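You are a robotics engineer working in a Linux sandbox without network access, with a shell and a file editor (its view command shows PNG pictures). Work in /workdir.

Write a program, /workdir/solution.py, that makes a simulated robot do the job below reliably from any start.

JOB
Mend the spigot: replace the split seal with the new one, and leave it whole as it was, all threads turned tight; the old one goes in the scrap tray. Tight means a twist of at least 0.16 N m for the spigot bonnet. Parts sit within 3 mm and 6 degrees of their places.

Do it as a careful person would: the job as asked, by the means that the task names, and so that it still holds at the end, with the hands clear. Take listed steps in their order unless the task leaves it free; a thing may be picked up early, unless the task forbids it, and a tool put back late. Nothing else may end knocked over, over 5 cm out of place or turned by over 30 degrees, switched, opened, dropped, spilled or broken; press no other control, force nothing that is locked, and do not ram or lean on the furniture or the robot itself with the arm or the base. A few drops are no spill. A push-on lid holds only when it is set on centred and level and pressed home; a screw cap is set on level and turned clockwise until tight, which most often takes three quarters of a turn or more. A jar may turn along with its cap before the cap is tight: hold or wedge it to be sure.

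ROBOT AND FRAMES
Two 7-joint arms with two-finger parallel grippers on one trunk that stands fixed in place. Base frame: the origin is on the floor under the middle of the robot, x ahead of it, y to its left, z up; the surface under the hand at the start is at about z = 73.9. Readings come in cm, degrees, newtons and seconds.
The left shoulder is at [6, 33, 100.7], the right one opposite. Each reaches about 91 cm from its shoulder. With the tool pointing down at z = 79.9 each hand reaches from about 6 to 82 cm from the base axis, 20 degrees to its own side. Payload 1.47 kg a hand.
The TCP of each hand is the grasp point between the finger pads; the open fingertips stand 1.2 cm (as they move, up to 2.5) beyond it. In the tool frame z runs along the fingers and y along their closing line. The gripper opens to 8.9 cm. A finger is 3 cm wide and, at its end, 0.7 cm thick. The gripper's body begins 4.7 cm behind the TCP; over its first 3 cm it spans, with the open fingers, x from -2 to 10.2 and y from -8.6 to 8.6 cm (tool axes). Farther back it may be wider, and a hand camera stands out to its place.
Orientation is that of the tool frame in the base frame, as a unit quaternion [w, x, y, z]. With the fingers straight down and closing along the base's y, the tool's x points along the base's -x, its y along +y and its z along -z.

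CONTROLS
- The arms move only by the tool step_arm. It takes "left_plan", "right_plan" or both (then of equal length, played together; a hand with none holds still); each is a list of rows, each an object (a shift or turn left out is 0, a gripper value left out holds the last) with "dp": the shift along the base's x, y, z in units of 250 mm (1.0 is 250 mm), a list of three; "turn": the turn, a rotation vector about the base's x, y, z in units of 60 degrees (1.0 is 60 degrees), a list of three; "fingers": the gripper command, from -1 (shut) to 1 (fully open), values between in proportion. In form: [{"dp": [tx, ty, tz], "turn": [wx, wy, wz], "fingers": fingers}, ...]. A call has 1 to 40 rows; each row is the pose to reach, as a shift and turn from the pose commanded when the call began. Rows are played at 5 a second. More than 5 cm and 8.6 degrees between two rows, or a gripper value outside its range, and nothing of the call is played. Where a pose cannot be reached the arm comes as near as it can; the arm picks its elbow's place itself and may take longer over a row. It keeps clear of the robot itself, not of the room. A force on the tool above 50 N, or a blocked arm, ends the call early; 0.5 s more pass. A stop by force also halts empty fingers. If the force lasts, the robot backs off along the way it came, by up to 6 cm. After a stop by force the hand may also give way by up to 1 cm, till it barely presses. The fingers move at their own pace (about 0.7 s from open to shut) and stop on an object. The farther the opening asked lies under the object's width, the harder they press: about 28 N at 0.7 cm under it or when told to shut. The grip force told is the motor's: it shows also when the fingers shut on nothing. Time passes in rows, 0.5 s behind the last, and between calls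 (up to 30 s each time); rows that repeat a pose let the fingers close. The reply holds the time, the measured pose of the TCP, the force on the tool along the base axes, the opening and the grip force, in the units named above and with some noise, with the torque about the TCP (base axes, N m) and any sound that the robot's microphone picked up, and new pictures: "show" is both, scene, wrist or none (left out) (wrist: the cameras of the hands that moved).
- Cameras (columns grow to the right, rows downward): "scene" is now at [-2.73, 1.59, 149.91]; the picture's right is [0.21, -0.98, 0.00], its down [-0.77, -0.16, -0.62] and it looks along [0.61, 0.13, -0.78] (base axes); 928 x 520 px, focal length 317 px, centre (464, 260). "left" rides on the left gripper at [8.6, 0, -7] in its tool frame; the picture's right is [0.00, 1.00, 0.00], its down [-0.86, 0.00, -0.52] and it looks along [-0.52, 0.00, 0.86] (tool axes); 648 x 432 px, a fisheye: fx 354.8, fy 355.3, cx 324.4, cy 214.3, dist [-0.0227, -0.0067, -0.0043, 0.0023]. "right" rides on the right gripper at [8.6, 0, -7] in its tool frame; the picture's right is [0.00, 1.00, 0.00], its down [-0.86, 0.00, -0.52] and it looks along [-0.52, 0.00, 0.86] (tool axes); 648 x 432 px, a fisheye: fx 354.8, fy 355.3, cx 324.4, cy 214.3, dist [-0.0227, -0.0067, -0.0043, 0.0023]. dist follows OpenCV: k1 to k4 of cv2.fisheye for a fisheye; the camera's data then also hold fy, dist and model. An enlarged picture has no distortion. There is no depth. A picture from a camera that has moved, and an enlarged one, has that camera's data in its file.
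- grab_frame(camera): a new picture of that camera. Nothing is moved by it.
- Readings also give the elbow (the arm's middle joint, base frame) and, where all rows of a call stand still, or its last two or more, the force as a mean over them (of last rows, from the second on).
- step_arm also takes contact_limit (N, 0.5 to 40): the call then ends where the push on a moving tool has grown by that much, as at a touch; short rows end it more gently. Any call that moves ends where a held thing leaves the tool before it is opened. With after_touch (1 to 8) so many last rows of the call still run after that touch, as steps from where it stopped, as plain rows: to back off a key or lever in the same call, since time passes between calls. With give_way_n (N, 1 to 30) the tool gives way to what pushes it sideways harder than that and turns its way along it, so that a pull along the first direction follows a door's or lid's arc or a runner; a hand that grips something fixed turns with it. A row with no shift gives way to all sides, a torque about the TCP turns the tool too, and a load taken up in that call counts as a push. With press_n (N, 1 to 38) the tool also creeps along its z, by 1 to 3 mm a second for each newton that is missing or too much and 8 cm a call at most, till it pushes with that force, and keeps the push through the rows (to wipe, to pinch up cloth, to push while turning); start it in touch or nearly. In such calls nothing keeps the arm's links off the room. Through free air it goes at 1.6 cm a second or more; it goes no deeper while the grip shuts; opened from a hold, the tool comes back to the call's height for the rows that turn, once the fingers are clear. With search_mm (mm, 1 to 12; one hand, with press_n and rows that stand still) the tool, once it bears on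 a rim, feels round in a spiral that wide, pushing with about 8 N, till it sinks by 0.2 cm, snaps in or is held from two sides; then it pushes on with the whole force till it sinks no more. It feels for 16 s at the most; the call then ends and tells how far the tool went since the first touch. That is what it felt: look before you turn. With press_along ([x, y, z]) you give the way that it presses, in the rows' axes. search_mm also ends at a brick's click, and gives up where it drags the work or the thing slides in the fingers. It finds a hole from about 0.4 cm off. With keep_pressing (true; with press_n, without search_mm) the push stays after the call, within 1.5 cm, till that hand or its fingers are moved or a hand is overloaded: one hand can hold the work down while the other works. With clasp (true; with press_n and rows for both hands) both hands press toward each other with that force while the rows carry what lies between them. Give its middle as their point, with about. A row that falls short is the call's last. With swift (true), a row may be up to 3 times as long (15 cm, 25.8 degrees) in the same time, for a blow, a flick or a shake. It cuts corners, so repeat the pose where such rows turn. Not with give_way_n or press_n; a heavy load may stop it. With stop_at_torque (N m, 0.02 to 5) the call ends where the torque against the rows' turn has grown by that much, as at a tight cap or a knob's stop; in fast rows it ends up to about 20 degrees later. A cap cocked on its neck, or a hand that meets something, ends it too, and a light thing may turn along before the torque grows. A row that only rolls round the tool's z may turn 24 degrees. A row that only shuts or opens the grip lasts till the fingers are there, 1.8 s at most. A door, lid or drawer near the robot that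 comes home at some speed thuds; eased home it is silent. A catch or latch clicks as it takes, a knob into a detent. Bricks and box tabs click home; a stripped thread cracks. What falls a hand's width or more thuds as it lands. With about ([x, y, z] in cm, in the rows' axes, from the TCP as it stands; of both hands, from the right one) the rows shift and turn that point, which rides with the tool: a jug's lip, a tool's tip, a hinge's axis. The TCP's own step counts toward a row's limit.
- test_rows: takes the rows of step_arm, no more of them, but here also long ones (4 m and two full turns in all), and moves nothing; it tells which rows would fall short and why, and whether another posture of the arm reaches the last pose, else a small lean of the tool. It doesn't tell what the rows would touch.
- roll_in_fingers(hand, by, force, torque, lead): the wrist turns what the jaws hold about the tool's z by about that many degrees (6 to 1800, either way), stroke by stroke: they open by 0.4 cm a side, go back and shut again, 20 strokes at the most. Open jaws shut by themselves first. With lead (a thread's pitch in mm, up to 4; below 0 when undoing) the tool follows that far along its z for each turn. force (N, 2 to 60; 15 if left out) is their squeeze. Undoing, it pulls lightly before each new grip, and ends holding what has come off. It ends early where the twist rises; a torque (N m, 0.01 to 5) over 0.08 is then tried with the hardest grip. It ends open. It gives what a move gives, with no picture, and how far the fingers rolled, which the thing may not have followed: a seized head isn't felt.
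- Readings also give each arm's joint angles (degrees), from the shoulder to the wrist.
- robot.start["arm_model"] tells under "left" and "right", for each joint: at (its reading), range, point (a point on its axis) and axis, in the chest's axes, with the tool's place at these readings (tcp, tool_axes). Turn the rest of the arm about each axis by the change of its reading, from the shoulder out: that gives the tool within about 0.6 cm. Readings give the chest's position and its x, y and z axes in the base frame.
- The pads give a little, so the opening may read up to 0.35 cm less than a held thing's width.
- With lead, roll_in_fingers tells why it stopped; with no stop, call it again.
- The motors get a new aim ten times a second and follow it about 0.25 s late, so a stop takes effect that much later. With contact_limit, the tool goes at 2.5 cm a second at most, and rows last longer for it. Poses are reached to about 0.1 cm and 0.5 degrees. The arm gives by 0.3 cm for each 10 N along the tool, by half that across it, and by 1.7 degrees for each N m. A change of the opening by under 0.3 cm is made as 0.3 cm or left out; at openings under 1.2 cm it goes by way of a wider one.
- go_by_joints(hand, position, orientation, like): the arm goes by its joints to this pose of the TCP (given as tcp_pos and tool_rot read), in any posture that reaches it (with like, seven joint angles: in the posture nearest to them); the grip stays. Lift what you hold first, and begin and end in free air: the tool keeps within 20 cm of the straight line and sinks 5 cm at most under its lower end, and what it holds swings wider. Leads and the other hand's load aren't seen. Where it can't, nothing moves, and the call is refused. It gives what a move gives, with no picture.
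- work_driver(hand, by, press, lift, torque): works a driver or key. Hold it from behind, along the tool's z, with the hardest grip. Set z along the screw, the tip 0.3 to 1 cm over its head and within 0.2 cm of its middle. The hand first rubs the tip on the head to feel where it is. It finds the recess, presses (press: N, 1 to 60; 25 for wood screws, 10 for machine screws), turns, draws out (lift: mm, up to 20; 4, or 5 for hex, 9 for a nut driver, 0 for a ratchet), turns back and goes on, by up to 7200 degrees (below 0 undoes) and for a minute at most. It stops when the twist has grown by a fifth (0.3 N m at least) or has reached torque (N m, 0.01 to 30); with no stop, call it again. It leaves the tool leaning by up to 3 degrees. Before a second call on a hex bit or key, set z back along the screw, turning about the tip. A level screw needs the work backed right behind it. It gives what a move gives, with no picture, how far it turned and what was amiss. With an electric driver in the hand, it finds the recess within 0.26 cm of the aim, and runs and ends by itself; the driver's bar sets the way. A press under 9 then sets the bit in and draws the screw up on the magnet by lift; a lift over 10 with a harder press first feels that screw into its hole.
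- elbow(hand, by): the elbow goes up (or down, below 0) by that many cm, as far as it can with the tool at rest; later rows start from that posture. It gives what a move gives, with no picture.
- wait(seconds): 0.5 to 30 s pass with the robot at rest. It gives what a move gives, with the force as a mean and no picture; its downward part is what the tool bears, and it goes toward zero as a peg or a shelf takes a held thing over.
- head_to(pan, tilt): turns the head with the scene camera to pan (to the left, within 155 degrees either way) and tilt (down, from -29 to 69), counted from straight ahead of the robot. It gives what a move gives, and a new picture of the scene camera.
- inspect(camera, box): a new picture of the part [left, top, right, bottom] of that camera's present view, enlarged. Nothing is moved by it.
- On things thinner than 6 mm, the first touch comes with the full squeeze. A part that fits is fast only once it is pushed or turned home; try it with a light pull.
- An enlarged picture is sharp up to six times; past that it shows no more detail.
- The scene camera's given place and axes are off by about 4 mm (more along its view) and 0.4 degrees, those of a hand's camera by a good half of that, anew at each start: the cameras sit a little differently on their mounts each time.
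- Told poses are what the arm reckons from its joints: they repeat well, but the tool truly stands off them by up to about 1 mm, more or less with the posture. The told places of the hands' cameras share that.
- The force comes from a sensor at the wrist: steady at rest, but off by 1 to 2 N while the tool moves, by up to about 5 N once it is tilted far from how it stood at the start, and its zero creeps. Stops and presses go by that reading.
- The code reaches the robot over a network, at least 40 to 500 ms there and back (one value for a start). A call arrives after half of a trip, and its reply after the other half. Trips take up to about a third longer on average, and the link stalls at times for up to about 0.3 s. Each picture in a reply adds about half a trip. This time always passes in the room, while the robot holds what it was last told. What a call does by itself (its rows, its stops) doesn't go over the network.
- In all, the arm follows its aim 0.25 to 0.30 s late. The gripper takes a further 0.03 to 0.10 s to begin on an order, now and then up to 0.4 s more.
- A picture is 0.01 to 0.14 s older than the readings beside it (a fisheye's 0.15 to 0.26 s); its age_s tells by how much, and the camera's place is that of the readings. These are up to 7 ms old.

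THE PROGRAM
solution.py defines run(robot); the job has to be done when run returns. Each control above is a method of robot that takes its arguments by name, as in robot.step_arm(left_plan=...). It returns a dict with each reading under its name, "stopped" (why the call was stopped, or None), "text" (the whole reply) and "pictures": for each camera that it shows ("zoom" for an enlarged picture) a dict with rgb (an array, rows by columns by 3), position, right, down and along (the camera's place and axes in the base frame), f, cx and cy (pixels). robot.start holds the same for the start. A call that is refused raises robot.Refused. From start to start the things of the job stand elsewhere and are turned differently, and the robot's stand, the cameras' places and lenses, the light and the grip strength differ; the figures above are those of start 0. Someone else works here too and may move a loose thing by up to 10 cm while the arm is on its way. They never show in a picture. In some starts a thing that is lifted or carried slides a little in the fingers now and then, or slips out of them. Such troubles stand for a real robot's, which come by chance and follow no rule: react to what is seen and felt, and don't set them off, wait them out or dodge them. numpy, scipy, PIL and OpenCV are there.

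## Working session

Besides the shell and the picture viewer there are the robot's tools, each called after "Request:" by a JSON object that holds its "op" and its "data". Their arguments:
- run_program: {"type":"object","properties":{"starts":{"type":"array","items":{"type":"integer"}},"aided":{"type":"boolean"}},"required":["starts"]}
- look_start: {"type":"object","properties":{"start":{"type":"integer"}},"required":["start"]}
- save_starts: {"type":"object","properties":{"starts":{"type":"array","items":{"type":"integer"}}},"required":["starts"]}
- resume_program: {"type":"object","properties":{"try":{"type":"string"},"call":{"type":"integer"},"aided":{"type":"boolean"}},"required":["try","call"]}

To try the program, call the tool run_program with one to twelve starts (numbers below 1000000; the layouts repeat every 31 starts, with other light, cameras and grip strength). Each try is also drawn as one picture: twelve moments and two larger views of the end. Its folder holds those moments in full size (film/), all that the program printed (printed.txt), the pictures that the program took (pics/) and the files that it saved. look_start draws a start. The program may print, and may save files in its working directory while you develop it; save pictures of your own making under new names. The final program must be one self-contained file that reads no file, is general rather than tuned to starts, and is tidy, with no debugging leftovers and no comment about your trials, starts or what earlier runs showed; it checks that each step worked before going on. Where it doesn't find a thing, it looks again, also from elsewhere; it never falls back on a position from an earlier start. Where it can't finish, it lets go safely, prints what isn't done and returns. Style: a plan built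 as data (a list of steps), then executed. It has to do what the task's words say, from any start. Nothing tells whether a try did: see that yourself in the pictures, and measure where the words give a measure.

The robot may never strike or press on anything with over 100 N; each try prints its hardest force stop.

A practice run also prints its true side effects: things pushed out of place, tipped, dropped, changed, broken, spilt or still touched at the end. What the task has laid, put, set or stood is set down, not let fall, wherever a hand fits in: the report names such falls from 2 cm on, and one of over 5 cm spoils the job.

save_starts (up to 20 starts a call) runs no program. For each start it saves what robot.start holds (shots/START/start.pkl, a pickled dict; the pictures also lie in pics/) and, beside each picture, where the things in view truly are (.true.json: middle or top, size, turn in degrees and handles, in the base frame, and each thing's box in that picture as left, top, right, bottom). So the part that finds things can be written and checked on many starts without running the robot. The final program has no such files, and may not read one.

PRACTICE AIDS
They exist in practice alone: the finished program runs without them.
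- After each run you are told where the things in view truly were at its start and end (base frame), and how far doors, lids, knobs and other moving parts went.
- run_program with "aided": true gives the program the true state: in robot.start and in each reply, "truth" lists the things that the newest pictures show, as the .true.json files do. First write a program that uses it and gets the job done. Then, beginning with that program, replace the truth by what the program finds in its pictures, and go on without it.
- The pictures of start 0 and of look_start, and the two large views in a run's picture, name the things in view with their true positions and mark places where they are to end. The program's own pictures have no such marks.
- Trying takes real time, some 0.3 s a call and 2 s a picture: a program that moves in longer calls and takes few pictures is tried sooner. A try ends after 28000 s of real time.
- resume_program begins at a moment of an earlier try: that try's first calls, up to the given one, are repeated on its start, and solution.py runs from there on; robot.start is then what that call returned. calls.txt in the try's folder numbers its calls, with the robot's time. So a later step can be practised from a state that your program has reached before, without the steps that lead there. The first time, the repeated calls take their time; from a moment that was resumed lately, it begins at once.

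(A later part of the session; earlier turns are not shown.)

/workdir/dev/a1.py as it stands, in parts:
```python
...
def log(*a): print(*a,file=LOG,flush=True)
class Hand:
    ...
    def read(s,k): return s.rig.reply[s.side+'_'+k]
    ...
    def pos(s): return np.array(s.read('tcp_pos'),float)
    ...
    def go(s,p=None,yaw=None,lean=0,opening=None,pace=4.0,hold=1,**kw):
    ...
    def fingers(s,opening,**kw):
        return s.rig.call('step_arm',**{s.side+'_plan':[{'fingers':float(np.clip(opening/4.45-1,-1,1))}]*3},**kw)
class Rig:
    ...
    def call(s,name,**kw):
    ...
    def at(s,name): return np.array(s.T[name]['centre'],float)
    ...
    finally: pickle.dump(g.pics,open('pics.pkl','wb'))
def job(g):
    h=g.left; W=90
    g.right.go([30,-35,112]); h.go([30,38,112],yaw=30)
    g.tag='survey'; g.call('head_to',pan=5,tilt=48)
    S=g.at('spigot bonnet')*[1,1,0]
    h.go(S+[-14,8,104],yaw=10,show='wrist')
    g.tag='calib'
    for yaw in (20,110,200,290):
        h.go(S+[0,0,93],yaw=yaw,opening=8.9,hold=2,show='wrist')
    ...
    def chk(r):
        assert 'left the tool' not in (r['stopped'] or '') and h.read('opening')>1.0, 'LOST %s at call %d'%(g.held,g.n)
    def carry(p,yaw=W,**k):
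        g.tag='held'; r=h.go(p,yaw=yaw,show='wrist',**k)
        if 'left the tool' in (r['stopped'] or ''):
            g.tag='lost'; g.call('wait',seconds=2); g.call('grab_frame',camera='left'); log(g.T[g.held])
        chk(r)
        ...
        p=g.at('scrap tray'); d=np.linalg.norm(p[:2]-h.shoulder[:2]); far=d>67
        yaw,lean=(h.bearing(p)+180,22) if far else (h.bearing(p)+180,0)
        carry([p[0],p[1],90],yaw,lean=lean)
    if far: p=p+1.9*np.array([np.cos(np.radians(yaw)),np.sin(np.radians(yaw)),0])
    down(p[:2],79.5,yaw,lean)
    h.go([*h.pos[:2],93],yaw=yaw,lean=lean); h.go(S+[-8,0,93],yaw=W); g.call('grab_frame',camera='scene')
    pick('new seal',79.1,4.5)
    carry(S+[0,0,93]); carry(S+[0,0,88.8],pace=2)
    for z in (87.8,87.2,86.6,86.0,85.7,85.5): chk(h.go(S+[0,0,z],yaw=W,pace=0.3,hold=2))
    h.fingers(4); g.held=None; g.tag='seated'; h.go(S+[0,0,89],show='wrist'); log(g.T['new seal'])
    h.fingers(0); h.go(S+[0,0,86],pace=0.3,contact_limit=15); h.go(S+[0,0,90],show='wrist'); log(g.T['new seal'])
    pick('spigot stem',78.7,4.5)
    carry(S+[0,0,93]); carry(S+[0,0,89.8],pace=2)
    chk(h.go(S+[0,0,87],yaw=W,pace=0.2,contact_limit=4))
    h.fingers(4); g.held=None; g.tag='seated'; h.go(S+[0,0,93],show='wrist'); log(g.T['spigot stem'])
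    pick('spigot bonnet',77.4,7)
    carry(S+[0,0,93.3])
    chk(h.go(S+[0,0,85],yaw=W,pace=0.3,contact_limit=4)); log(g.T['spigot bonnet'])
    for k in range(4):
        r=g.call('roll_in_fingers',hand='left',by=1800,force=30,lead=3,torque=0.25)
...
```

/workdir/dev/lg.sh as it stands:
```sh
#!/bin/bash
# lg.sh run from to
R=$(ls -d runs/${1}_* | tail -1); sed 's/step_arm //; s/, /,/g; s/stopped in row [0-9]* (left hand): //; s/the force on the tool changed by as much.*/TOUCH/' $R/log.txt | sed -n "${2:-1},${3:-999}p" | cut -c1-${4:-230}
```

View /tmp/a.png

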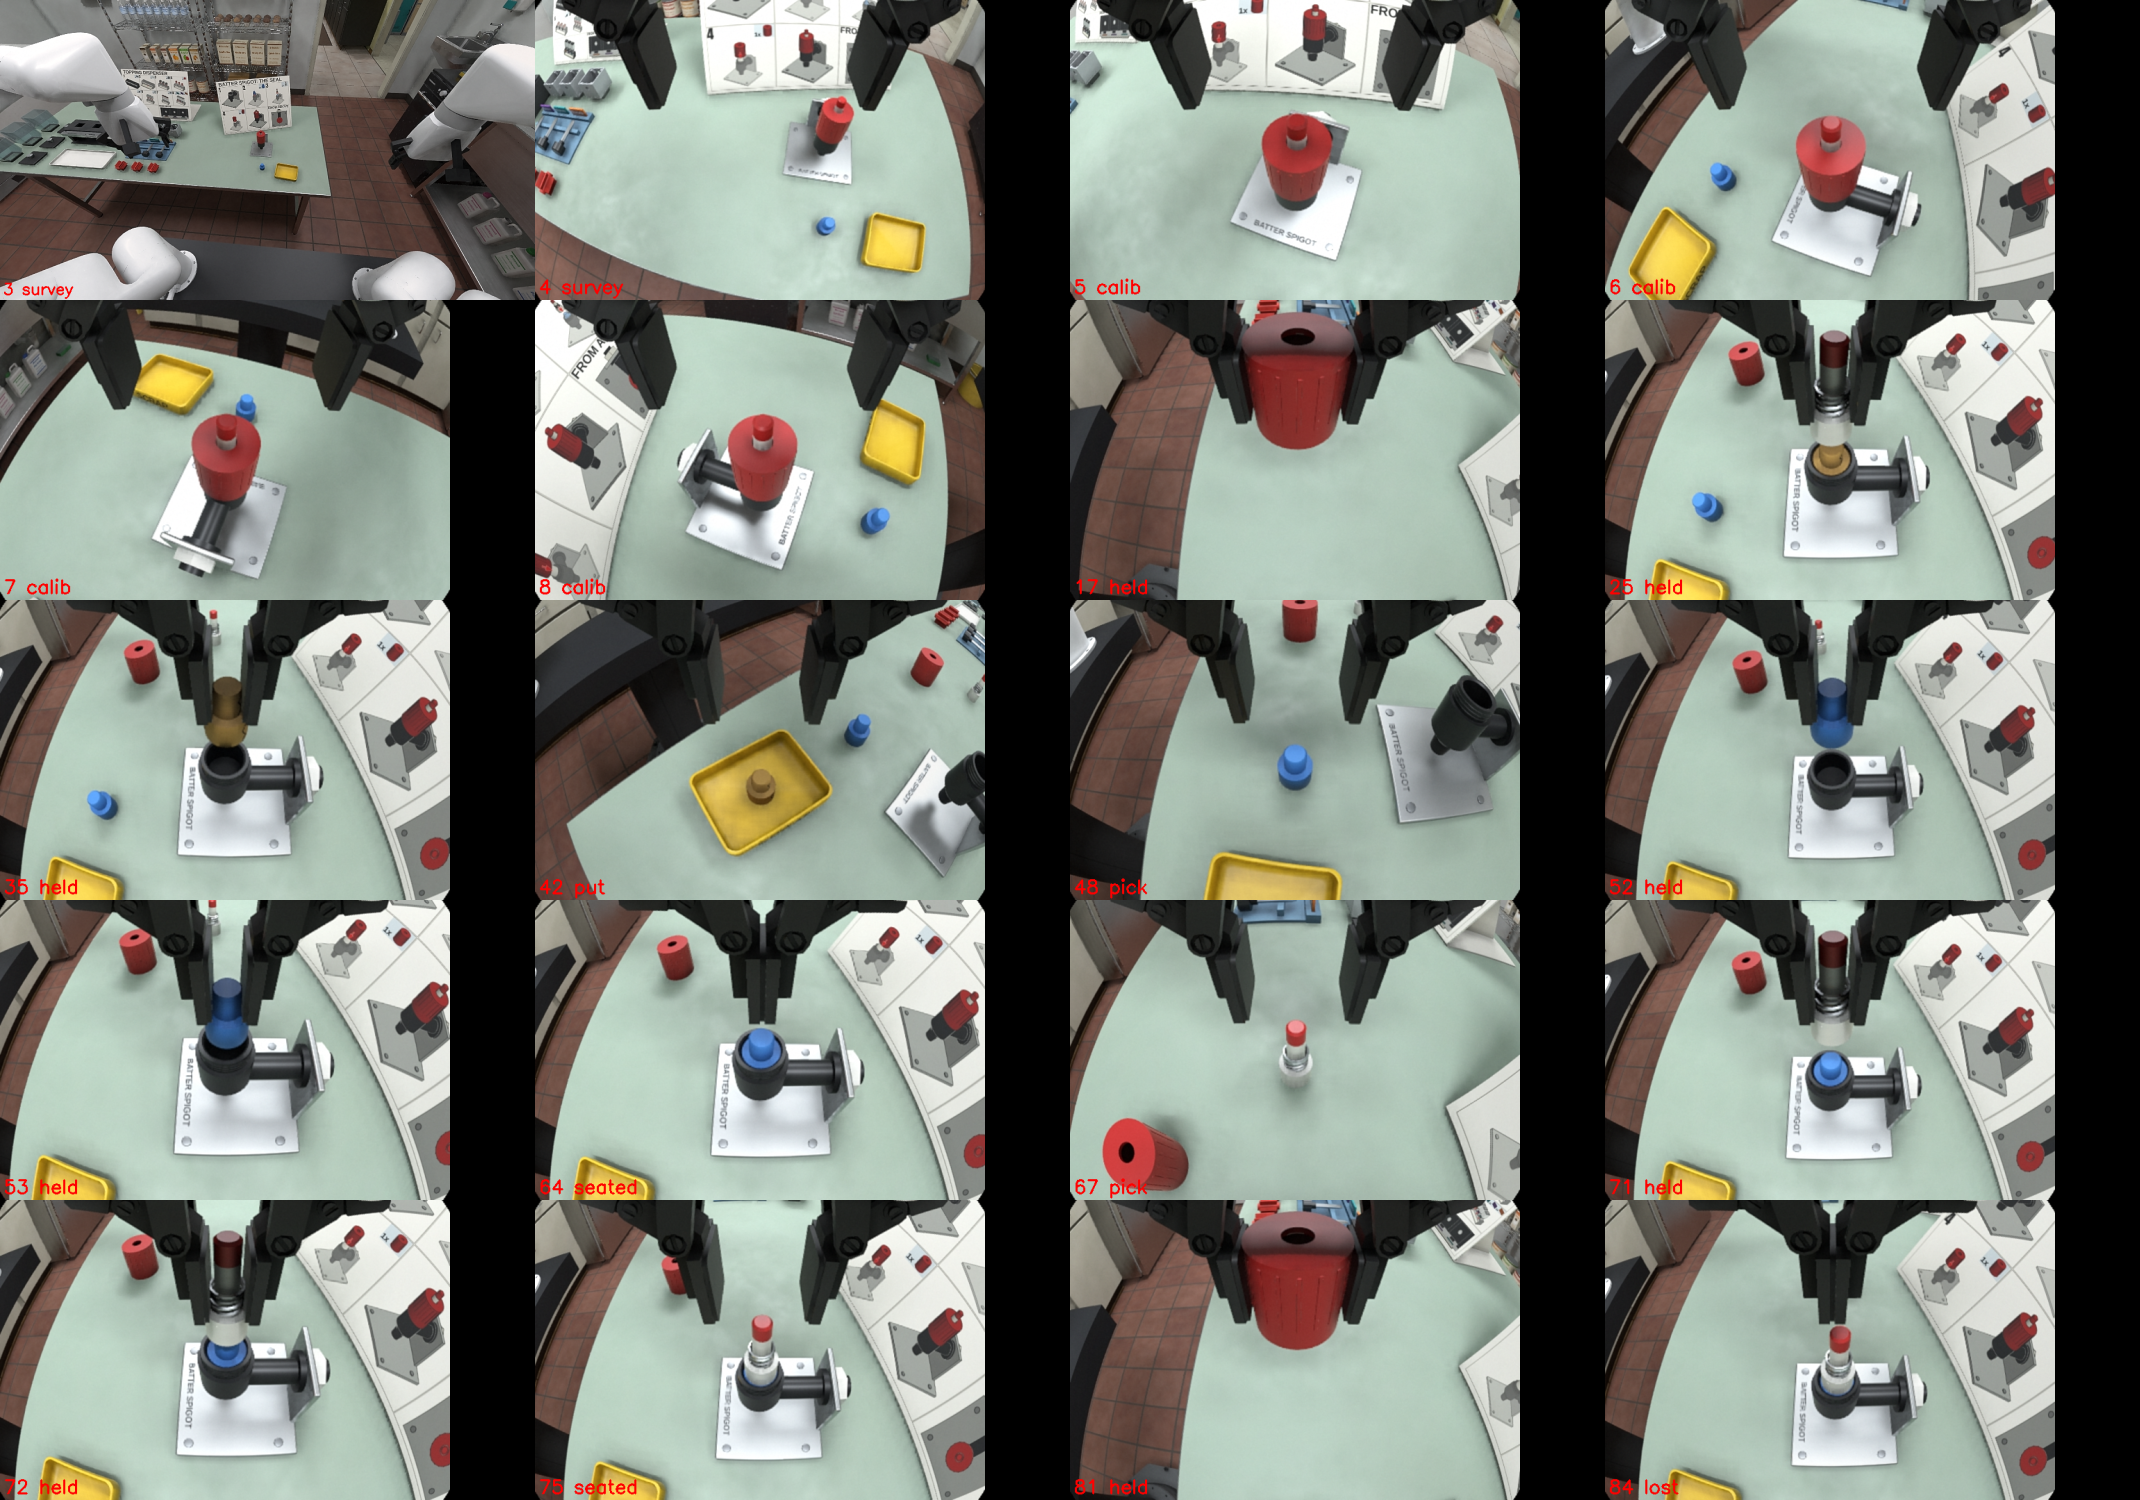

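```bash
cd /workdir; python3 - <<'E'
s=open('dev/a1.py').read()
s=s[:s.index('def job(g):')]
open('dev/base1.py','w').write(s)
E
cat > dev/t1.py <<'E'
def job(g):
    h=g.left; W=90; S=np.array([65,10,0.]); g.held='spigot bonnet'
    r=h.go([59,19,93],yaw=W,pace=1.5); assert not r['stopped']
    r=h.go(S+[0,0,93],yaw=W,pace=1.5,show='wrist'); assert not r['stopped']
    h.go(S+[0,0,85],yaw=W,pace=0.3,contact_limit=4,show='wrist'); log(g.T['spigot bonnet'])
    for k in range(4):
        r=g.call('roll_in_fingers',hand='left',by=1800,force=30,lead=3,torque=0.22); log(g.T['spigot bonnet'])
        if r['stopped']: break
    h.go(yaw=200); h.fingers(0); log(g.T['spigot bonnet'])
    for k in range(30):
        r=g.call('step_arm',left_plan=[{'turn':[0,0,-3/60]}]*3); log(g.T['spigot bonnet']['yaw'])
E
cat dev/base1.py dev/t1.py > solution.py
```

```text
(no output)
```

Request:
{"op": "resume_program", "data": {"try": "010_start0", "call": 81, "aided": true}}

```text
start 0: the program ran to its end; ended at 265 s after 1 calls; force stops 0; side effects: none; picture: runs/011_start0/film.png
truly, at the start (base frame, cm): new seal middle [52.5, 8.3, 75.9], turned -60.0 degrees; spigot stem middle [65.0, 10.0, 85.9], turned -90.0 degrees; spigot bonnet middle [65.0, 10.0, 84.4], turned -90.0 degrees; scrap top [50.7, -4.1, 74.4], turned 83.0 degrees; scrap tray middle [50.7, -4.1, 75.1], turned 83.0 degrees
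truly, at the end (base frame, cm): new seal middle [65.1, 10.0, 82.5], turned -60.0 degrees; spigot stem middle [65.1, 10.0, 85.9], turned -75.0 degrees; spigot bonnet middle [59.2, 18.8, 76.5], turned 124.0 degrees; split seal middle [50.8, -4.1, 76.3], turned -40.0 degrees; scrap top [50.7, -4.1, 74.4], turned 83.0 degrees; scrap tray middle [50.7, -4.1, 75.1], turned 83.0 degrees; spigot leaflet middle [90.3, 15.7, 87.3], turned -75.0 degrees
FAIL
```

```bash
cd /workdir; dev/lg.sh 011 1 12 400;  dev/lg.sh 011 13 100 | awk '{printf "%s %s %s %s %s | ", $1,$4,$5,$6,$NF}'
```

```text
1 t=264.7 p=[59.0,19.0,92.87] yaw=89.8 F=[0.1,0.7,0.0] T=-0.02 o=0.00 g=22 j=[21,17,-7,102,2,62,-77] HELD [ 0.25 -0.25 16.27] tilt 0 {'stopped': 'the held thing left the tool; the commanded pose is now the measured one','heard': 'thud','stopped in row 9 (left hand)': 'the held thing left the tool; the commanded pose is now the measured one'}
```

```bash
cd /workdir; python3 - <<'E'
s=open('dev/t1.py').read()
s=s.replace("""    r=h.go([59,19,93],yaw=W,pace=1.5); assert not r['stopped']
""","""    h.go([59.2,18.8,88],yaw=20,opening=7); h.go([59.2,18.8,77.4],yaw=20); h.fingers(0)
    r=h.go([59.2,18.8,93],yaw=20); assert not r['stopped']
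""")
open('dev/t1.py','w').write(s)
E
cat dev/base1.py dev/t1.py > solution.py
```

```text
(no output)
```

Request:
{"op": "resume_program", "data": {"try": "011_start0", "call": 82, "aided": true}}

```text
start 0: the program ran to its end; ended at 421 s after 41 calls; force stops 0; side effects: bt bonnet is still touched; picture: runs/012_start0/film.png
truly, at the start (base frame, cm): new seal middle [52.5, 8.3, 75.9], turned -60.0 degrees; spigot stem middle [65.0, 10.0, 85.9], turned -90.0 degrees; spigot bonnet middle [65.0, 10.0, 84.4], turned -90.0 degrees; scrap top [50.7, -4.1, 74.4], turned 83.0 degrees; scrap tray middle [50.7, -4.1, 75.1], turned 83.0 degrees
truly, at the end (base frame, cm): spigot stem middle [65.1, 10.0, 85.9], turned -75.0 degrees; spigot bonnet middle [65.0, 10.0, 84.4], turned 158.0 degrees; split seal middle [50.8, -4.1, 76.3], turned -40.0 degrees; scrap top [50.7, -4.1, 74.4], turned 83.0 degrees; scrap tray middle [50.7, -4.1, 75.1], turned 83.0 degrees; spigot leaflet middle [90.3, 15.7, 87.3], turned -75.0 degrees
```

```bash
cd /workdir; dev/lg.sh 012 4 16 420;  dev/lg.sh 012 15 100 | awk '/yaw=/{printf "%s %s %s %s ", $1,$4,$5,$6; next}{printf "%s | ",$0}'
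```

```text
4 t=272.8 p=[59.2,18.74,93.08] yaw=20.0 F=[0.1,1.2,-0.2] T=-0.02 o=4.35 g=28 j=[13,17,3,101,-1,62,-144] HELD [-0.02  0.06  0.88] tilt 1 
5 t=275.6 p=[65.0,10.05,92.94] yaw=89.7 F=[-0.1,0.7,-0.3] T=-0.01 o=4.35 g=29 j=[26,35,-7,75,4,70,-72] HELD [-0.05 -0.    0.94] tilt 1 
6 t=280.6 p=[64.99,9.97,86.98] yaw=90.2 F=[-0.2,0.9,-0.4] T=-0.01 o=4.35 g=28 j=[26,37,-6,81,4,62,-71] HELD [-0.03 -0.01  0.88] tilt 1 
7 t=282.4 p=[64.99,9.98,86.23] yaw=90.2 F=[-0.7,1.2,0.5] T=-0.02 o=4.35 g=27 j=[26,38,-6,82,4,61,-71] HELD [-0.02 -0.01  0.93] tilt 0 {'stopped': "TOUCH
{'name': 'spigot bonnet','centre': [65.0,10.0,85.3],'size': [4.4,4.4,5.0],'yaw': 159.0,'tilt': 0,'foot_top_z': [82.8,87.8]}
8 roll_in_fingers t=347.5 p=[64.96,9.99,85.56] yaw=-10.4 F=[0.0,1.0,0.0] T=-0.01 o=6.40 g=0 j=[-1,42,31,81,-23,63,-156] HELD [-0.04  0.01  1.16] tilt 0 {'fingers rolled': 1000.0,'strokes': 7}
{'name': 'spigot bonnet','centre': [65.0,10.0,84.4],'size': [4.4,4.4,5.0],'yaw': -118.0,'tilt': 0,'foot_top_z': [82.0,86.9]}
9 roll_in_fingers t=371.7 p=[65.0,9.97,85.48] yaw=86.1 F=[0.0,1.1,0.1] T=-0.01 o=6.37 g=0 j=[11,39,15,81,-11,61,-66] HELD [-0.02 -0.    1.08] tilt 0 {'stopped': 'the twist at the wrist rose to the torque asked for','fingers rolled': 63.0,'strokes': 3}
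{'name': 'spigot bonnet','centre': [65.0,10.0,84.4],'size': [4.4,4.4,5.0],'yaw': 160.0,'tilt': 0,'foot_top_z': [81.9,86.9]}
10 t=375.8 p=[64.98,10.01,85.51] yaw=200.0 F=[0.0,1.1,0.3] T=-0.02 o=6.37 g=0 j=[25,38,-6,82,4,60,39] HELD [0.02 0.02 1.11] tilt 0 
11 t=377.6 p=[64.99,9.97,85.51] yaw=200.0 F=[-0.2,1.3,0.1] T=0.0 o=4.31 g=28 j=[25,38,-6,82,4,61,39] HELD [ 0.02 -0.02  1.11] tilt 0 
{'name': 'spigot bonnet','centre': [65.0,10.0,84.4],'size': [4.4,4.4,5.0],'yaw': 160.0,'tilt': 0,'foot_top_z': [81.9,86.9]}
12 t=379.0 p=[64.99,9.97,85.51] yaw=197.6 F=[-0.2,0.6,0.0] T=0.33 o=4.31 g=28 j=[25,38,-5,82,4,61,37] HELD [ 0.02 -0.02  1.11] tilt 0 
{'name': 'spigot bonnet','centre': [65.0,10.0,84.4],'size': [4.4,4.4,5.0],'yaw': 160.0,'tilt': 0,'foot_top_z': [81.9,86.9]} | 12 yaw=197.6 F=[-0.2,0.6,0.0] T=0.33 158.0 | 13 yaw=195.2 F=[2.3,0.4,0.2] T=0.57 158.0 | 14 yaw=191.7 F=[-2.8,1.4,1.0] T=0.45 158.0 | 15 yaw=188.8 F=[-0.3,1.0,0.0] T=0.4 158.0 | 16 yaw=185.8 F=[-1.0,0.7,0.2] T=0.43 158.0 | 17 yaw=182.7 F=[2.8,-0.4,0.4] T=0.42 158.0 | 18 yaw=179.5 F=[-0.4,1.3,0.4] T=0.22 158.0 | 19 yaw=176.1 F=[-3.2,1.9,1.3] T=0.16 158.0 | 20 yaw=173.5 F=[-0.6,0.8,0.3] T=0.25 158.0 | 21 yaw=171.3 F=[-0.4,0.2,0.3] T=0.72 158.0 | 22 yaw=168.4 F=[2.2,-0.7,0.4] T=0.73 158.0 | 23 yaw=164.9 F=[-0.8,1.6,0.4] T=0.54 158.0 | 24 yaw=162.2 F=[0.5,0.7,0.2] T=0.65 158.0 | 25 yaw=158.8 F=[-2.8,1.6,1.1] T=0.52 158.0 | 26 yaw=155.7 F=[2.5,-1.0,0.2] T=0.39 158.0 | 27 yaw=152.5 F=[2.3,-0.3,1.3] T=0.36 158.0 | 28 yaw=149.1 F=[0.8,0.2,2.7] T=0.15 158.0 | 29 yaw=146.3 F=[-2.1,1.1,3.7] T=0.17 158.0 | 30 yaw=143.6 F=[-3.8,2.2,4.4] T=0.31 158.0 | 31 yaw=141.2 F=[-2.1,1.1,3.4] T=0.66 158.0 | 32 yaw=138.1 F=[1.6,-0.9,2.2] T=0.74 158.0 | 33 yaw=135.0 F=[-2.3,1.6,3.8] T=0.62 158.0 | 34 yaw=132.0 F=[0.6,-0.1,0.9] T=0.57 158.0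 | 35 yaw=129.1 F=[-1.9,1.7,0.7] T=0.54 158.0 | 36 yaw=125.8 F=[1.6,-0.6,0.1] T=0.42 158.0 | 37 yaw=122.4 F=[-2.0,2.5,2.8] T=0.37 158.0 | 38 yaw=119.5 F=[0.3,0.1,2.6] T=0.19 158.0 | 39 yaw=116.5 F=[0.2,-0.1,3.0] T=0.23 158.0 | 40 yaw=113.7 F=[-3.4,2.2,4.4] T=0.31 158.0 | 41 yaw=111.3 F=[-0.1,0.8,2.8] T=0.66 158.0 | 
```

```bash
cd /workdir; python3 - <<'E'
s=open('dev/a1.py').read()
s=s.replace("""    for z in (87.8,87.2,86.6,86.0,85.7,85.5): chk(h.go(S+[0,0,z],yaw=W,pace=0.3,hold=2))
    h.fingers(4); g.held=None; g.tag='seated'; h.go(S+[0,0,89],show='wrist'); log(g.T['new seal'])
    h.fingers(0); h.go(S+[0,0,86],pace=0.3,contact_limit=15); h.go(S+[0,0,90],show='wrist'); log(g.T['new seal'])
""","""    h.go(S+[0,0,87],yaw=W,pace=0.3,contact_limit=3)
    g.call('step_arm',left_plan=[{}]*15,press_n=18); g.call('step_arm',left_plan=[{}]*5,press_n=25)
    h.fingers(4); g.held=None; g.tag='seated'; h.go(S+[0,0,90],yaw=W); h.go(S+[0,0,90],yaw=W,show='wrist'); log(g.T['new seal'])
    h.fingers(0); h.go(S+[0,0,86],pace=0.3,contact_limit=10); h.go(S+[0,0,90]); log(g.T['new seal'])
""")
s=s.replace("""g.call('grab_frame',camera='left'); log(g.T[g.held])""","""g.call('grab_frame',camera='left'); log(g.T[g.held]); p=g.at(g.held)
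            if p[2]>70:
                h.go([*h.pos[:2],95],opening=8.9)
                for yaw in (40,130): h.go([p[0],p[1],95],yaw=yaw); h.go([p[0],p[1],89 if np.linalg.norm(p[:2]-S[:2])>14 else 93],yaw=yaw,show='wrist')
            assert False,'LOST %s %s'%(g.held,g.T[g.held])""")
open('dev/a1.py','w').write(s)
E
cp dev/a1.py solution.py
```

```text
(no output)
```

Request:
{"op": "run_program", "data": {"starts": [1,2,3,4,5,6,8,9,11,13,16,23], "aided": true}}

```text
start 1: the program ran to its end; ended at 336 s after 85 calls; force stops 0; side effects: none; picture: runs/013_start1/film.png
truly, at the start (base frame, cm): new seal middle [61.2, 2.2, 75.9], turned -151.0 degrees; spigot stem middle [70.0, 10.0, 85.9], turned -90.0 degrees; spigot bonnet middle [70.0, 10.0, 84.4], turned -90.0 degrees; scrap top [67.2, -9.2, 74.4], turned -86.0 degrees
truly, at the end (base frame, cm): spigot stem middle [70.1, 10.0, 85.9], turned -90.0 degrees; spigot bonnet middle [70.0, 10.0, 84.4], turned 96.0 degrees; split seal middle [67.4, -9.4, 76.3], turned -35.0 degrees; scrap top [67.2, -9.2, 74.4], turned -86.0 degrees; spigot leaflet middle [94.9, 12.8, 87.3], turned -92.0 degrees; scrap tray middle [67.2, -9.2, 75.1], turned -86.0 degrees
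done

start 2: the program ran to its end; ended at 164 s after 33 calls; force stops 0; side effects: none; picture: runs/013_start2/film.png
truly, at the start (base frame, cm): new seal middle [63.1, 1.4, 75.9], turned 91.0 degrees; spigot stem middle [65.0, 15.0, 85.9], turned -90.0 degrees; spigot bonnet middle [65.0, 15.0, 84.4], turned -90.0 degrees; scrap top [77.4, -2.6, 74.4], turned -82.0 degrees
truly, at the end (base frame, cm): new seal middle [63.1, 1.4, 75.9], turned 91.0 degrees; spigot stem middle [75.2, 33.3, 75.0], turned -43.0 degrees; spigot bonnet middle [53.0, 34.1, 76.5], turned 97.0 degrees; split seal middle [65.0, 15.0, 82.5], turned -90.0 degrees; scrap top [77.4, -2.6, 74.4], turned -82.0 degrees; spigot leaflet middle [95.4, 18.5, 87.3], turned -88.0 degrees; wheel chute middle [73.5, 67.5, 77.3], turned -90.0 degrees; scrap tray middle [77.4, -2.6, 75.1], turned -82.0 degrees; granola name card middle [65.5, 68.9, 76.1], turned -90.0 degrees; dispenser knob middle [58.9, 68.9, 76.2], turned -90.0 degrees; wheel chute middle [73.5, 76.5, 77.3], turned -90.0 degrees
FAIL LOST spigot stem {'name': 'spigot stem', 'centre': [75.2, 33.3, 75.0], 'size': [2.4, 2.4, 6.2], 'yaw': -43.0, 'tilt': 98, 'foot_top_z': [73.2, 76.9]}

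start 3: the program ran to its end; ended at 258 s after 89 calls; force stops 0; side effects: none; picture: runs/013_start3/film.png
truly, at the start (base frame, cm): new seal middle [48.3, 25.1, 75.9], turned -135.0 degrees; spigot stem middle [60.0, 20.0, 85.9], turned -90.0 degrees; spigot bonnet middle [60.0, 20.0, 84.4], turned -90.0 degrees; scrap top [59.3, 5.6, 74.4], turned -81.0 degrees; scrap tray middle [59.3, 5.6, 75.1], turned -81.0 degrees
truly, at the end (base frame, cm): new seal middle [60.1, 20.0, 83.5], turned -65.0 degrees; spigot stem middle [60.1, 20.0, 86.9], turned -90.0 degrees; spigot bonnet middle [52.9, 31.3, 76.5], turned 126.0 degrees; split seal middle [59.3, 5.6, 76.3], turned -27.0 degrees; scrap top [59.3, 5.6, 74.4], turned -81.0 degrees; scrap tray middle [59.3, 5.6, 75.1], turned -81.0 degrees; spigot leaflet middle [87.0, 21.6, 87.3], turned -102.0 degrees
FAIL LOST spigot bonnet {'name': 'spigot bonnet', 'centre': [52.9, 31.3, 76.5], 'size': [4.4, 4.4, 5.0], 'yaw': 126.0, 'tilt': 0, 'foot_top_z': [74.0, 78.9]}

start 4: the program ran to its end; ended at 273 s after 83 calls; force stops 0; side effects: none; picture: runs/013_start4/film.png
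truly, at the start (base frame, cm): new seal middle [63.8, 5.9, 75.9], turned -170.0 degrees; spigot stem middle [70.0, 20.0, 85.9], turned -90.0 degrees; spigot bonnet middle [70.0, 20.0, 84.4], turned -90.0 degrees; scrap top [59.8, -4.8, 74.4], turned -163.0 degrees; scrap tray middle [59.8, -4.8, 75.1], turned -163.0 degrees
truly, at the end (base frame, cm): new seal middle [70.1, 19.8, 83.7], turned -169.0 degrees; spigot stem middle [70.6, 19.1, 87.0], turned -92.0 degrees; spigot bonnet middle [81.1, 44.8, 76.5], turned 140.0 degrees; split seal middle [59.9, -4.8, 76.3], turned -34.0 degrees; scrap top [59.8, -4.9, 74.4], turned -163.0 degrees; spigot leaflet middle [98.9, 19.0, 87.3], turned -89.0 degrees; scrap tray middle [59.8, -4.9, 75.1], turned -163.0 degrees
done

start 5: the program ran to its end; ended at 357 s after 85 calls; force stops 0; side effects: none; picture: runs/013_start5/film.png
truly, at the start (base frame, cm): new seal middle [62.7, 10.6, 75.9], turned 141.0 degrees; spigot stem middle [60.0, 0.0, 85.9], turned -90.0 degrees; spigot bonnet middle [60.0, 0.0, 84.4], turned -90.0 degrees; scrap top [44.2, -1.4, 74.4], turned 10.0 degrees; scrap tray middle [44.2, -1.4, 75.1], turned 10.0 degrees
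truly, at the end (base frame, cm): spigot stem middle [60.0, 0.0, 85.9], turned -90.0 degrees; spigot bonnet middle [60.0, 0.0, 84.4], turned 98.0 degrees; split seal middle [44.3, -1.4, 76.3], turned -42.0 degrees; scrap top [44.2, -1.4, 74.4], turned 10.0 degrees; spigot leaflet middle [80.0, -8.5, 87.3], turned -84.0 degrees; scrap tray middle [44.2, -1.4, 75.1], turned 10.0 degrees
done

start 6: the program ran to its end; ended at 332 s after 85 calls; force stops 0; side effects: none; picture: runs/013_start6/film.png
truly, at the start (base frame, cm): new seal middle [54.5, 4.8, 75.9], turned 147.0 degrees; spigot stem middle [65.0, 15.0, 85.9], turned -90.0 degrees; spigot bonnet middle [65.0, 15.0, 84.4], turned -90.0 degrees; scrap top [51.9, -6.5, 74.4], turned 1.0 degrees; scrap tray middle [51.9, -6.5, 75.1], turned 1.0 degrees
truly, at the end (base frame, cm): spigot stem middle [65.1, 15.0, 85.9], turned -93.0 degrees; spigot bonnet middle [65.0, 15.0, 84.4], turned 98.0 degrees; split seal middle [52.2, -6.5, 76.3], turned -41.0 degrees; scrap top [51.9, -6.6, 74.4], turned 1.0 degrees; spigot leaflet middle [84.8, 9.3, 87.3], turned -98.0 degrees; scrap tray middle [51.9, -6.6, 75.1], turned 1.0 degrees
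done

start 8: the program ran to its end; ended at 186 s after 51 calls; force stops 0; side effects: none; picture: runs/013_start8/film.png
truly, at the start (base frame, cm): new seal middle [62.7, -3.6, 75.9], turned -76.0 degrees; spigot stem middle [60.0, 20.0, 85.9], turned -90.0 degrees; spigot bonnet middle [60.0, 20.0, 84.4], turned -90.0 degrees; scrap top [46.4, -4.3, 74.4], turned -172.0 degrees; scrap tray middle [46.4, -4.3, 75.1], turned -172.0 degrees
truly, at the end (base frame, cm): new seal middle [62.7, -3.6, 75.9], turned -76.0 degrees; spigot stem middle [58.1, 47.0, 77.1], turned -90.0 degrees; spigot bonnet middle [48.0, 39.0, 76.5], turned 92.0 degrees; split seal middle [46.4, -4.3, 76.3], turned -42.0 degrees; scrap top [46.4, -4.3, 74.4], turned -172.0 degrees; scrap tray middle [46.4, -4.3, 75.1], turned -172.0 degrees; spigot leaflet middle [80.7, 8.3, 87.3], turned -88.0 degrees
FAIL LOST new seal at call 51

start 9: the program ran to its end; ended at 337 s after 85 calls; force stops 0; side effects: none; picture: runs/013_start9/film.png
truly, at the start (base frame, cm): new seal middle [51.2, -2.4, 75.9], turned -23.0 degrees; spigot stem middle [65.0, 5.0, 85.9], turned -90.0 degrees; spigot bonnet middle [65.0, 5.0, 84.4], turned -90.0 degrees; scrap top [66.0, -11.4, 74.4], turned 35.0 degrees
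truly, at the end (base frame, cm): spigot stem middle [65.0, 5.1, 85.9], turned -91.0 degrees; spigot bonnet middle [65.0, 5.0, 84.4], turned 97.0 degrees; split seal middle [66.1, -11.6, 76.3], turned -36.0 degrees; scrap top [66.0, -11.5, 74.4], turned 35.0 degrees; scrap tray middle [66.0, -11.5, 75.1], turned 35.0 degrees; spigot leaflet middle [91.1, 9.5, 87.3], turned -85.0 degrees
done

start 11: the program ran to its end; ended at 349 s after 85 calls; force stops 0; side effects: none; picture: runs/013_start11/film.png
truly, at the start (base frame, cm): new seal middle [46.8, -1.4, 75.9], turned -47.0 degrees; spigot stem middle [60.0, 5.0, 85.9], turned -90.0 degrees; spigot bonnet middle [60.0, 5.0, 84.4], turned -90.0 degrees; scrap top [46.1, -14.6, 74.4], turned 54.0 degrees; scrap tray middle [46.1, -14.6, 75.1], turned 54.0 degrees
truly, at the end (base frame, cm): spigot stem middle [60.0, 5.0, 85.9], turned -90.0 degrees; spigot bonnet middle [60.0, 5.0, 84.4], turned 96.0 degrees; split seal middle [46.1, -14.7, 76.3], turned -50.0 degrees; scrap top [46.1, -14.7, 74.4], turned 54.0 degrees; scrap tray middle [46.1, -14.7, 75.1], turned 54.0 degrees; spigot leaflet middle [89.1, 12.5, 87.3], turned -83.0 degrees
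done

start 13: the program ran to its end; ended at 145 s after 24 calls; force stops 0; side effects: none; picture: runs/013_start13/film.png
truly, at the start (base frame, cm): new seal middle [40.5, -11.6, 75.9], turned -152.0 degrees; spigot stem middle [60.0, 0.0, 85.9], turned -90.0 degrees; spigot bonnet middle [60.0, 0.0, 84.4], turned -90.0 degrees; scrap top [60.1, -25.6, 74.4], turned 74.0 degrees
truly, at the end (base frame, cm): new seal middle [40.5, -11.6, 75.9], turned -152.0 degrees; spigot stem middle [60.0, 0.0, 85.9], turned -90.0 degrees; spigot bonnet middle [48.0, 18.6, 76.5], turned 126.0 degrees; scrap top [60.1, -25.6, 74.4], turned 74.0 degrees; portion wheel middle [42.2, 53.0, 76.1], turned -90.0 degrees; dispenser knob middle [53.9, 53.9, 76.2], turned -90.0 degrees; granola name card middle [60.5, 53.9, 76.1], turned -90.0 degrees; wheel chute middle [68.5, 52.5, 77.3], turned -90.0 degrees; dispenser knob middle [53.9, 61.5, 76.2], turned -90.0 degrees
FAIL LOST spigot bonnet {'name': 'spigot bonnet', 'centre': [48.0, 18.6, 76.5], 'size': [4.4, 4.4, 5.0], 'yaw': 126.0, 'tilt': 0, 'foot_top_z': [74.0, 78.9]}

start 16: the program ran to its end; ended at 359 s after 87 calls; force stops 0; side effects: none; picture: runs/013_start16/film.png
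truly, at the start (base frame, cm): new seal middle [54.1, -3.9, 75.9], turned -133.0 degrees; spigot stem middle [70.0, 10.0, 85.9], turned -90.0 degrees; spigot bonnet middle [70.0, 10.0, 84.4], turned -90.0 degrees; scrap top [55.0, 10.2, 74.4], turned -97.0 degrees
truly, at the end (base frame, cm): spigot stem middle [70.0, 10.0, 85.9], turned -92.0 degrees; spigot bonnet middle [70.0, 10.0, 84.4], turned 98.0 degrees; split seal middle [55.0, 10.2, 76.3], turned -25.0 degrees; scrap top [55.1, 10.2, 74.4], turned -97.0 degrees; spigot leaflet middle [88.0, 14.1, 87.3], turned -83.0 degrees; scrap tray middle [55.1, 10.2, 75.1], turned -97.0 degrees
done

start 23: the program ran to its end; ended at 362 s after 85 calls; force stops 0; side effects: none; picture: runs/013_start23/film.png
truly, at the start (base frame, cm): new seal middle [49.4, -12.7, 75.9], turned 52.0 degrees; spigot stem middle [55.0, 5.0, 85.9], turned -90.0 degrees; spigot bonnet middle [55.0, 5.0, 84.4], turned -90.0 degrees; scrap top [58.3, -11.7, 74.4], turned -88.0 degrees; spigot leaflet middle [78.2, 4.5, 87.3], turned -82.0 degrees; scrap tray middle [58.3, -11.7, 75.1], turned -88.0 degrees
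truly, at the end (base frame, cm): spigot stem middle [55.0, 5.0, 85.9], turned -90.0 degrees; spigot bonnet middle [55.0, 5.0, 84.4], turned 98.0 degrees; split seal middle [58.5, -11.8, 76.3], turned -42.0 degrees; scrap top [58.3, -11.7, 74.4], turned -88.0 degrees; spigot leaflet middle [78.2, 4.5, 87.3], turned -82.0 degrees; scrap tray middle [58.3, -11.7, 75.1], turned -88.0 degrees
done
```

```bash
cd /workdir; ls runs
```

```text
003_start0
004_start0
005_start0
006_start0
007_start0
008_start0
009_start0
010_start0
011_start0
012_start0
013_start1
013_start11
013_start13
013_start16
013_start2
013_start23
013_start3
013_start4
013_start5
013_start6
013_start8
013_start9
```

```bash
cd /workdir; cat > /tmp/an.py <<'E'
import re,glob,numpy as np
for f in sorted(glob.glob('runs/013_*/log.txt')):
    print(f); prev=None
    for l in open(f):
        m=re.search(r'HELD \[(.*?)\] tilt (\d+)',l)
        if 'MOVED' in l or 'SHORT' in l: print('   ',l.strip())
        if m and 'roll' not in l:
            v=np.array(m.group(1).split(),float); t=int(m.group(2))
            if (prev is not None and (np.abs(v-prev[0]).max()>0.15 or abs(t-prev[1])>1)): print('   ',l.split()[0],re.search(r't=\S+ p=\[.*?\]',l).group(0),re.search(r'F=\[.*?\]',l).group(0),re.search(r'o=\S+',l).group(0),prev,'->',v,t)
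            prev=(v,t)
        else: prev=None
E
python3 /tmp/an.py | sed 's/array//'; for s in 3 4 8; do echo == $s; grep -B9 -A5 -m1 "name': 'new seal" runs/013_start$s/log.txt | sed 's/step_arm //; s/, /,/g; s/j=\[[^]]*\]//; s/stopped in row.*//' | cut -c1-200; done
```

```text
runs/013_start1/log.txt
    37 t=168.3 p=[67.2, -9.22, 90.0] F=[0.5, 0.0, -0.7] o=1.53 (([-0.1 ,  0.02,  3.29]), 1) -> [0.06 0.09 3.26] 23
    41 t=174.9 p=[65.73, -8.14, 79.55] F=[0.0, 0.0, -0.2] o=4.00 (([0.01, 0.09, 3.28]), 23) -> [0.73 0.1  3.79] 0
    SHORT [70. 10. 90.] [70.02 10.02 88.11]
runs/013_start11/log.txt
    35 t=169.8 p=[60.06, 4.96, 91.32] F=[-0.1, -0.1, -0.3] o=1.50 (([ 0.07, -0.  ,  3.2 ]), 0) -> [ 0.06 -0.04  3.22] 2
    41 t=180.1 p=[46.14, -14.55, 79.54] F=[0.0, -0.1, -0.1] o=3.99 (([ 0.07, -0.01,  3.24]), 2) -> [0.09 0.13 3.24] 0
    SHORT [60.  5. 90.] [59.86  5.02 88.48]
runs/013_start13/log.txt
    17 t=133.2 p=[48.02, 19.05, 92.98] F=[0.0, -0.2, 0.2] o=1.60 (([-0.08,  0.05,  1.16]), 0) -> [ 0.4   0.02 16.08] 0
    18 t=135.8 p=[48.02, 19.04, 92.97] F=[0.1, -0.1, 0.4] o=0.00 (([ 0.4 ,  0.02, 16.08]), 0) -> [ 0.37 -0.   16.47] 0
    21 t=139.2 p=[48.01, 18.55, 95.02] F=[0.1, -0.2, 0.4] o=8.88 (([ 0.43,  0.09, 18.5 ]), 0) -> [-0.02  0.04 18.52] 0
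    22 t=140.4 p=[47.97, 18.62, 89.03] F=[0.0, -0.4, 0.7] o=8.88 (([-0.02,  0.04, 18.52]), 0) -> [-1.000e-02 -3.000e-02  1.253e+01] 0
    23 t=143.7 p=[48.02, 18.62, 94.97] F=[0.0, -0.2, 0.0] o=8.88 (([-1.000e-02, -3.000e-02,  1.253e+01]), 0) -> [-5.000e-02  1.000e-02  1.847e+01] 0
    24 t=144.9 p=[47.98, 18.6, 88.97] F=[0.0, -0.1, 0.2] o=8.88 (([-5.000e-02,  1.000e-02,  1.847e+01]), 0) -> [ 0.11 -0.03 12.47] 0
runs/013_start16/log.txt
    MOVED early new seal [54.1 -3.9 75.9] [54.  -9.7 75.9]
    MOVED early new seal [54.  -9.7 75.9] [ 53.9 -13.9  75.9]
    SHORT [70. 10. 90.] [69.94 10.   88.56]
runs/013_start2/log.txt
    26 t=150.7 p=[63.16, 40.25, 90.98] F=[0.0, 0.0, 0.1] o=0.00 (([-0.13, -0.01,  1.62]), 0) -> [  7.67 -12.12  16.04] 98
    27 t=153.5 p=[63.16, 40.24, 90.98] F=[-0.1, 0.0, 0.0] o=0.00 (([  7.67, -12.12,  16.04]), 98) -> [  6.86 -12.01  16.03] 98
    30 t=157.5 p=[75.23, 33.37, 94.97] F=[0.5, 0.6, -0.1] o=8.84 (([  6.79, -12.06,  20.07]), 98) -> [ 0.16 -0.17 19.97] 98
    31 t=158.8 p=[75.15, 33.2, 89.07] F=[-0.1, 0.0, 0.2] o=8.84 (([ 0.16, -0.17, 19.97]), 98) -> [-0.13  0.03 14.07] 98
    32 t=162.2 p=[75.27, 33.41, 94.92] F=[-0.1, 0.2, 0.1] o=8.84 (([-0.13,  0.03, 14.07]), 98) -> [-0.04  0.25 19.92] 98
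    33 t=163.5 p=[75.18, 33.27, 89.0] F=[0.0, -0.2, 0.1] o=8.84 (([-0.04,  0.25, 19.92]), 98) -> [ 0.02 -0.05 14.  ] 98
runs/013_start23/log.txt
    37 t=179.8 p=[58.33, -11.68, 89.98] F=[0.3, -0.6, 0.2] o=1.52 (([ 0.07, -0.1 ,  3.17]), 1) -> [ 0.03 -0.07  3.12] 22
    41 t=188.0 p=[56.95, -10.5, 79.39] F=[0.0, -0.1, 0.2] o=3.99 (([ 0.01, -0.1 ,  3.12]), 22) -> [ 0.72 -0.03  3.62] 0
    SHORT [55.  5. 90.] [54.96  4.97 88.58]
runs/013_start3/log.txt
    SHORT [60. 20. 90.] [59.84 20.08 88.79]
    82 t=246.7 p=[56.69, 25.37, 93.22] F=[0.2, -0.3, 0.4] o=0.00 (([ 0.02, -0.05,  0.95]), 1) -> [-5.87  3.75 16.75] 0
    86 t=252.6 p=[52.89, 31.28, 94.95] F=[0.0, -0.5, 0.6] o=8.89 (([-5.85,  3.78, 18.54]), 0) -> [1.000e-02 2.000e-02 1.845e+01] 0
    87 t=253.6 p=[52.86, 31.4, 93.06] F=[0.1, -0.4, 0.4] o=8.84 (([1.000e-02, 2.000e-02, 1.845e+01]), 0) -> [-0.05 -0.17 16.56] 0
    88 t=256.8 p=[52.94, 31.17, 94.99] F=[0.0, -0.5, 0.2] o=8.89 (([-0.05, -0.17, 16.56]), 0) -> [-0.12 -0.14 18.49] 0
    89 t=257.8 p=[52.89, 31.42, 92.97] F=[0.0, -1.0, 0.6] o=8.84 (([-0.12, -0.14, 18.49]), 0) -> [ 0.14  0.16 16.47] 0
runs/013_start4/log.txt
    SHORT [70. 20. 90.] [69.89 20.02 88.2 ]
runs/013_start5/log.txt
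    SHORT [60.   0.  86.5] [5.996e+01 7.000e-02 8.585e+01]
    SHORT [60.  0. 91.] [ 6.004e+01 -2.000e-02  9.165e+01]
    41 t=183.8 p=[44.22, -1.38, 79.57] F=[-0.7, 0.0, -0.4] o=4.00 (([ 0.08, -0.03,  3.27]), 3) -> [ 0.08 -0.03  3.27] 0
    SHORT [60.  0. 90.] [5.987e+01 8.000e-02 8.832e+01]
runs/013_start6/log.txt
    SHORT [65.  15.  86.5] [64.87 15.03 85.8 ]
    SHORT [65. 15. 91.] [65.09 14.96 91.68]
    41 t=172.9 p=[51.99, -6.5, 79.77] F=[0.0, 0.1, -0.1] o=4.06 (([-0.  ,  0.  ,  3.36]), 4) -> [ 0.14 -0.15  3.47] 0
    56 t=196.1 p=[65.11, 15.11, 85.79] F=[-6.1, 3.5, 16.4] o=1.52 (([0.15, 0.07, 3.22]), 3) -> [0.09 0.04 3.19] 1
    SHORT [65. 15. 90.] [64.83 14.86 88.92]
runs/013_start8/log.txt
    SHORT [62.7 -3.6 93. ] [61.73 -1.37 93.02]
    SHORT [62.7 -3.6 85.1] [61.85 -1.59 91.68]
    SHORT [62.7 -3.6 79.1] [62.19 -2.35 86.34]
    SHORT [62.18 -2.36 93.  ] [62.25 -2.25 87.  ]
runs/013_start9/log.txt
    37 t=169.8 p=[65.99, -11.34, 89.99] F=[-1.0, 0.3, 0.3] o=1.52 (([0.02, 0.03, 3.22]), 1) -> [0.04 0.01 3.25] 22
    41 t=176.4 p=[64.44, -10.36, 79.47] F=[-0.8, 0.3, 0.2] o=4.00 (([0.02, 0.05, 3.21]), 22) -> [0.74 0.01 3.71] 0
    SHORT [65.  5. 90.] [64.9   5.07 88.18]
== 3
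54 t=199.7 p=[59.97,19.84,93.03] yaw=89.8 F=[-0.3,-0.5,0.3] T=-0.01 o=1.51 g=26  HELD [-0.07 -0.03  3.13] tilt 1 
55 t=201.2 p=[59.96,20.05,88.78] yaw=89.8 F=[0.4,0.0,0.3] T=0.0 o=1.51 g=26  HELD [-0.06  0.06  3.18] tilt 1 
56 t=203.0 p=[60.03,20.02,87.56] yaw=89.8 F=[0.6,-0.9,0.3] T=0.02 o=1.51 g=26  HELD [0.01 0.03 3.16] tilt 1 {'stopped': "
57 t=206.6 p=[60.14,19.99,87.03] yaw=90.2 F=[-6.3,-0.8,17.4] T=0.0 o=1.51 g=26  HELD [-0.01  0.04  3.13] tilt 1 
58 t=208.2 p=[60.15,19.99,86.7] yaw=90.2 F=[-8.7,-0.4,22.0] T=-0.01 o=1.51 g=26  HELD [-0.01  0.06  3.2 ] tilt 1 
59 t=210.6 p=[60.15,19.99,86.68] yaw=90.2 F=[0.1,-0.7,0.2] T=0.0 o=4.00 g=0  HELD [-0.01  0.04  3.18] tilt 1 
60 t=211.6 p=[59.84,20.08,88.79] yaw=90.2 F=[0.6,-0.5,0.2] T=-0.01 o=4.00 g=0  
SHORT [60. 20. 90.] [59.84 20.08 88.79]
61 t=212.6 p=[60.07,19.97,89.97] yaw=89.7 F=[0.2,-0.7,0.5] T=-0.02 o=4.00 g=0  
{'name': 'new seal','centre': [60.1,20.0,83.5],'size': [2.6,2.6,3.8],'yaw': -65.0,'tilt': 1,'foot_top_z': [81.6,85.4]}
62 t=214.2 p=[60.07,19.97,89.97] yaw=89.7 F=[0.2,-0.7,0.5] T=-0.02 o=0.00 g=20  
63 t=216.9 p=[60.01,20.01,87.83] yaw=89.7 F=[0.3,-0.9,0.6] T=-0.01 o=0.00 g=21  {'stopped': "
64 t=217.9 p=[59.93,19.99,89.95] yaw=89.7 F=[0.1,-0.6,0.4] T=-0.01 o=0.00 g=21  
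{'name': 'new seal','centre': [60.1,20.0,83.5],'size': [2.6,2.6,3.8],'yaw': -65.0,'tilt': 1,'foot_top_z': [81.6,85.4]}
65 t=218.9 p=[59.96,19.97,92.99] yaw=89.7 F=[0.1,-0.6,0.3] T=0.0 o=0.00 g=20  
== 4
52 t=198.2 p=[69.99,20.05,92.97] yaw=90.2 F=[0.0,-1.1,-0.2] T=0.0 o=1.52 g=28  HELD [-0.05 -0.    3.17] tilt 1 
53 t=199.8 p=[70.01,19.96,88.8] yaw=89.6 F=[-0.1,-0.9,0.1] T=0.0 o=1.52 g=28  HELD [-0.04  0.01  3.1 ] tilt 1 
54 t=202.0 p=[69.99,19.95,87.58] yaw=90.2 F=[1.9,-0.9,-0.4] T=0.01 o=1.52 g=28  HELD [-0.05 -0.    3.18] tilt 1 {'stopped': "
55 t=205.7 p=[70.13,19.91,87.03] yaw=90.2 F=[-5.6,1.1,17.4] T=0.02 o=1.52 g=28  HELD [-0.09  0.06  3.13] tilt 1 
56 t=207.4 p=[70.13,19.91,86.74] yaw=90.2 F=[-10.3,1.8,23.0] T=0.02 o=1.52 g=28  HELD [-0.09  0.06  3.14] tilt 1 
57 t=209.8 p=[70.12,19.91,86.72] yaw=90.2 F=[0.4,-0.9,0.2] T=0.01 o=4.00 g=0  HELD [-0.09  0.03  3.12] tilt 1 
58 t=210.9 p=[69.89,20.02,88.2] yaw=90.2 F=[0.2,-0.8,0.3] T=0.0 o=4.00 g=0  
SHORT [70. 20. 90.] [69.89 20.02 88.2 ]
59 t=212.0 p=[69.98,20.02,90.09] yaw=89.7 F=[0.1,-0.9,0.1] T=0.01 o=4.00 g=0  
{'name': 'new seal','centre': [70.1,20.0,83.6],'size': [2.6,2.6,3.8],'yaw': -169.0,'tilt': 1,'foot_top_z': [81.6,85.5]}
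60 t=213.9 p=[69.97,20.03,90.04] yaw=89.7 F=[-0.2,-0.9,0.2] T=0.0 o=0.00 g=21  
61 t=216.8 p=[69.99,20.02,87.9] yaw=89.7 F=[-0.5,-0.8,1.1] T=0.01 o=0.00 g=21  {'stopped': "
62 t=218.0 p=[70.05,19.94,89.98] yaw=89.7 F=[0.1,-0.9,0.2] T=0.01 o=0.00 g=21  
{'name': 'new seal','centre': [70.1,20.0,83.6],'size': [2.6,2.6,3.8],'yaw': -169.0,'tilt': 1,'foot_top_z': [81.6,85.5]}
63 t=219.2 p=[69.98,19.96,93.02] yaw=89.7 F=[-0.2,-1.1,0.0] T=0.01 o=0.00 g=22  
== 8
```

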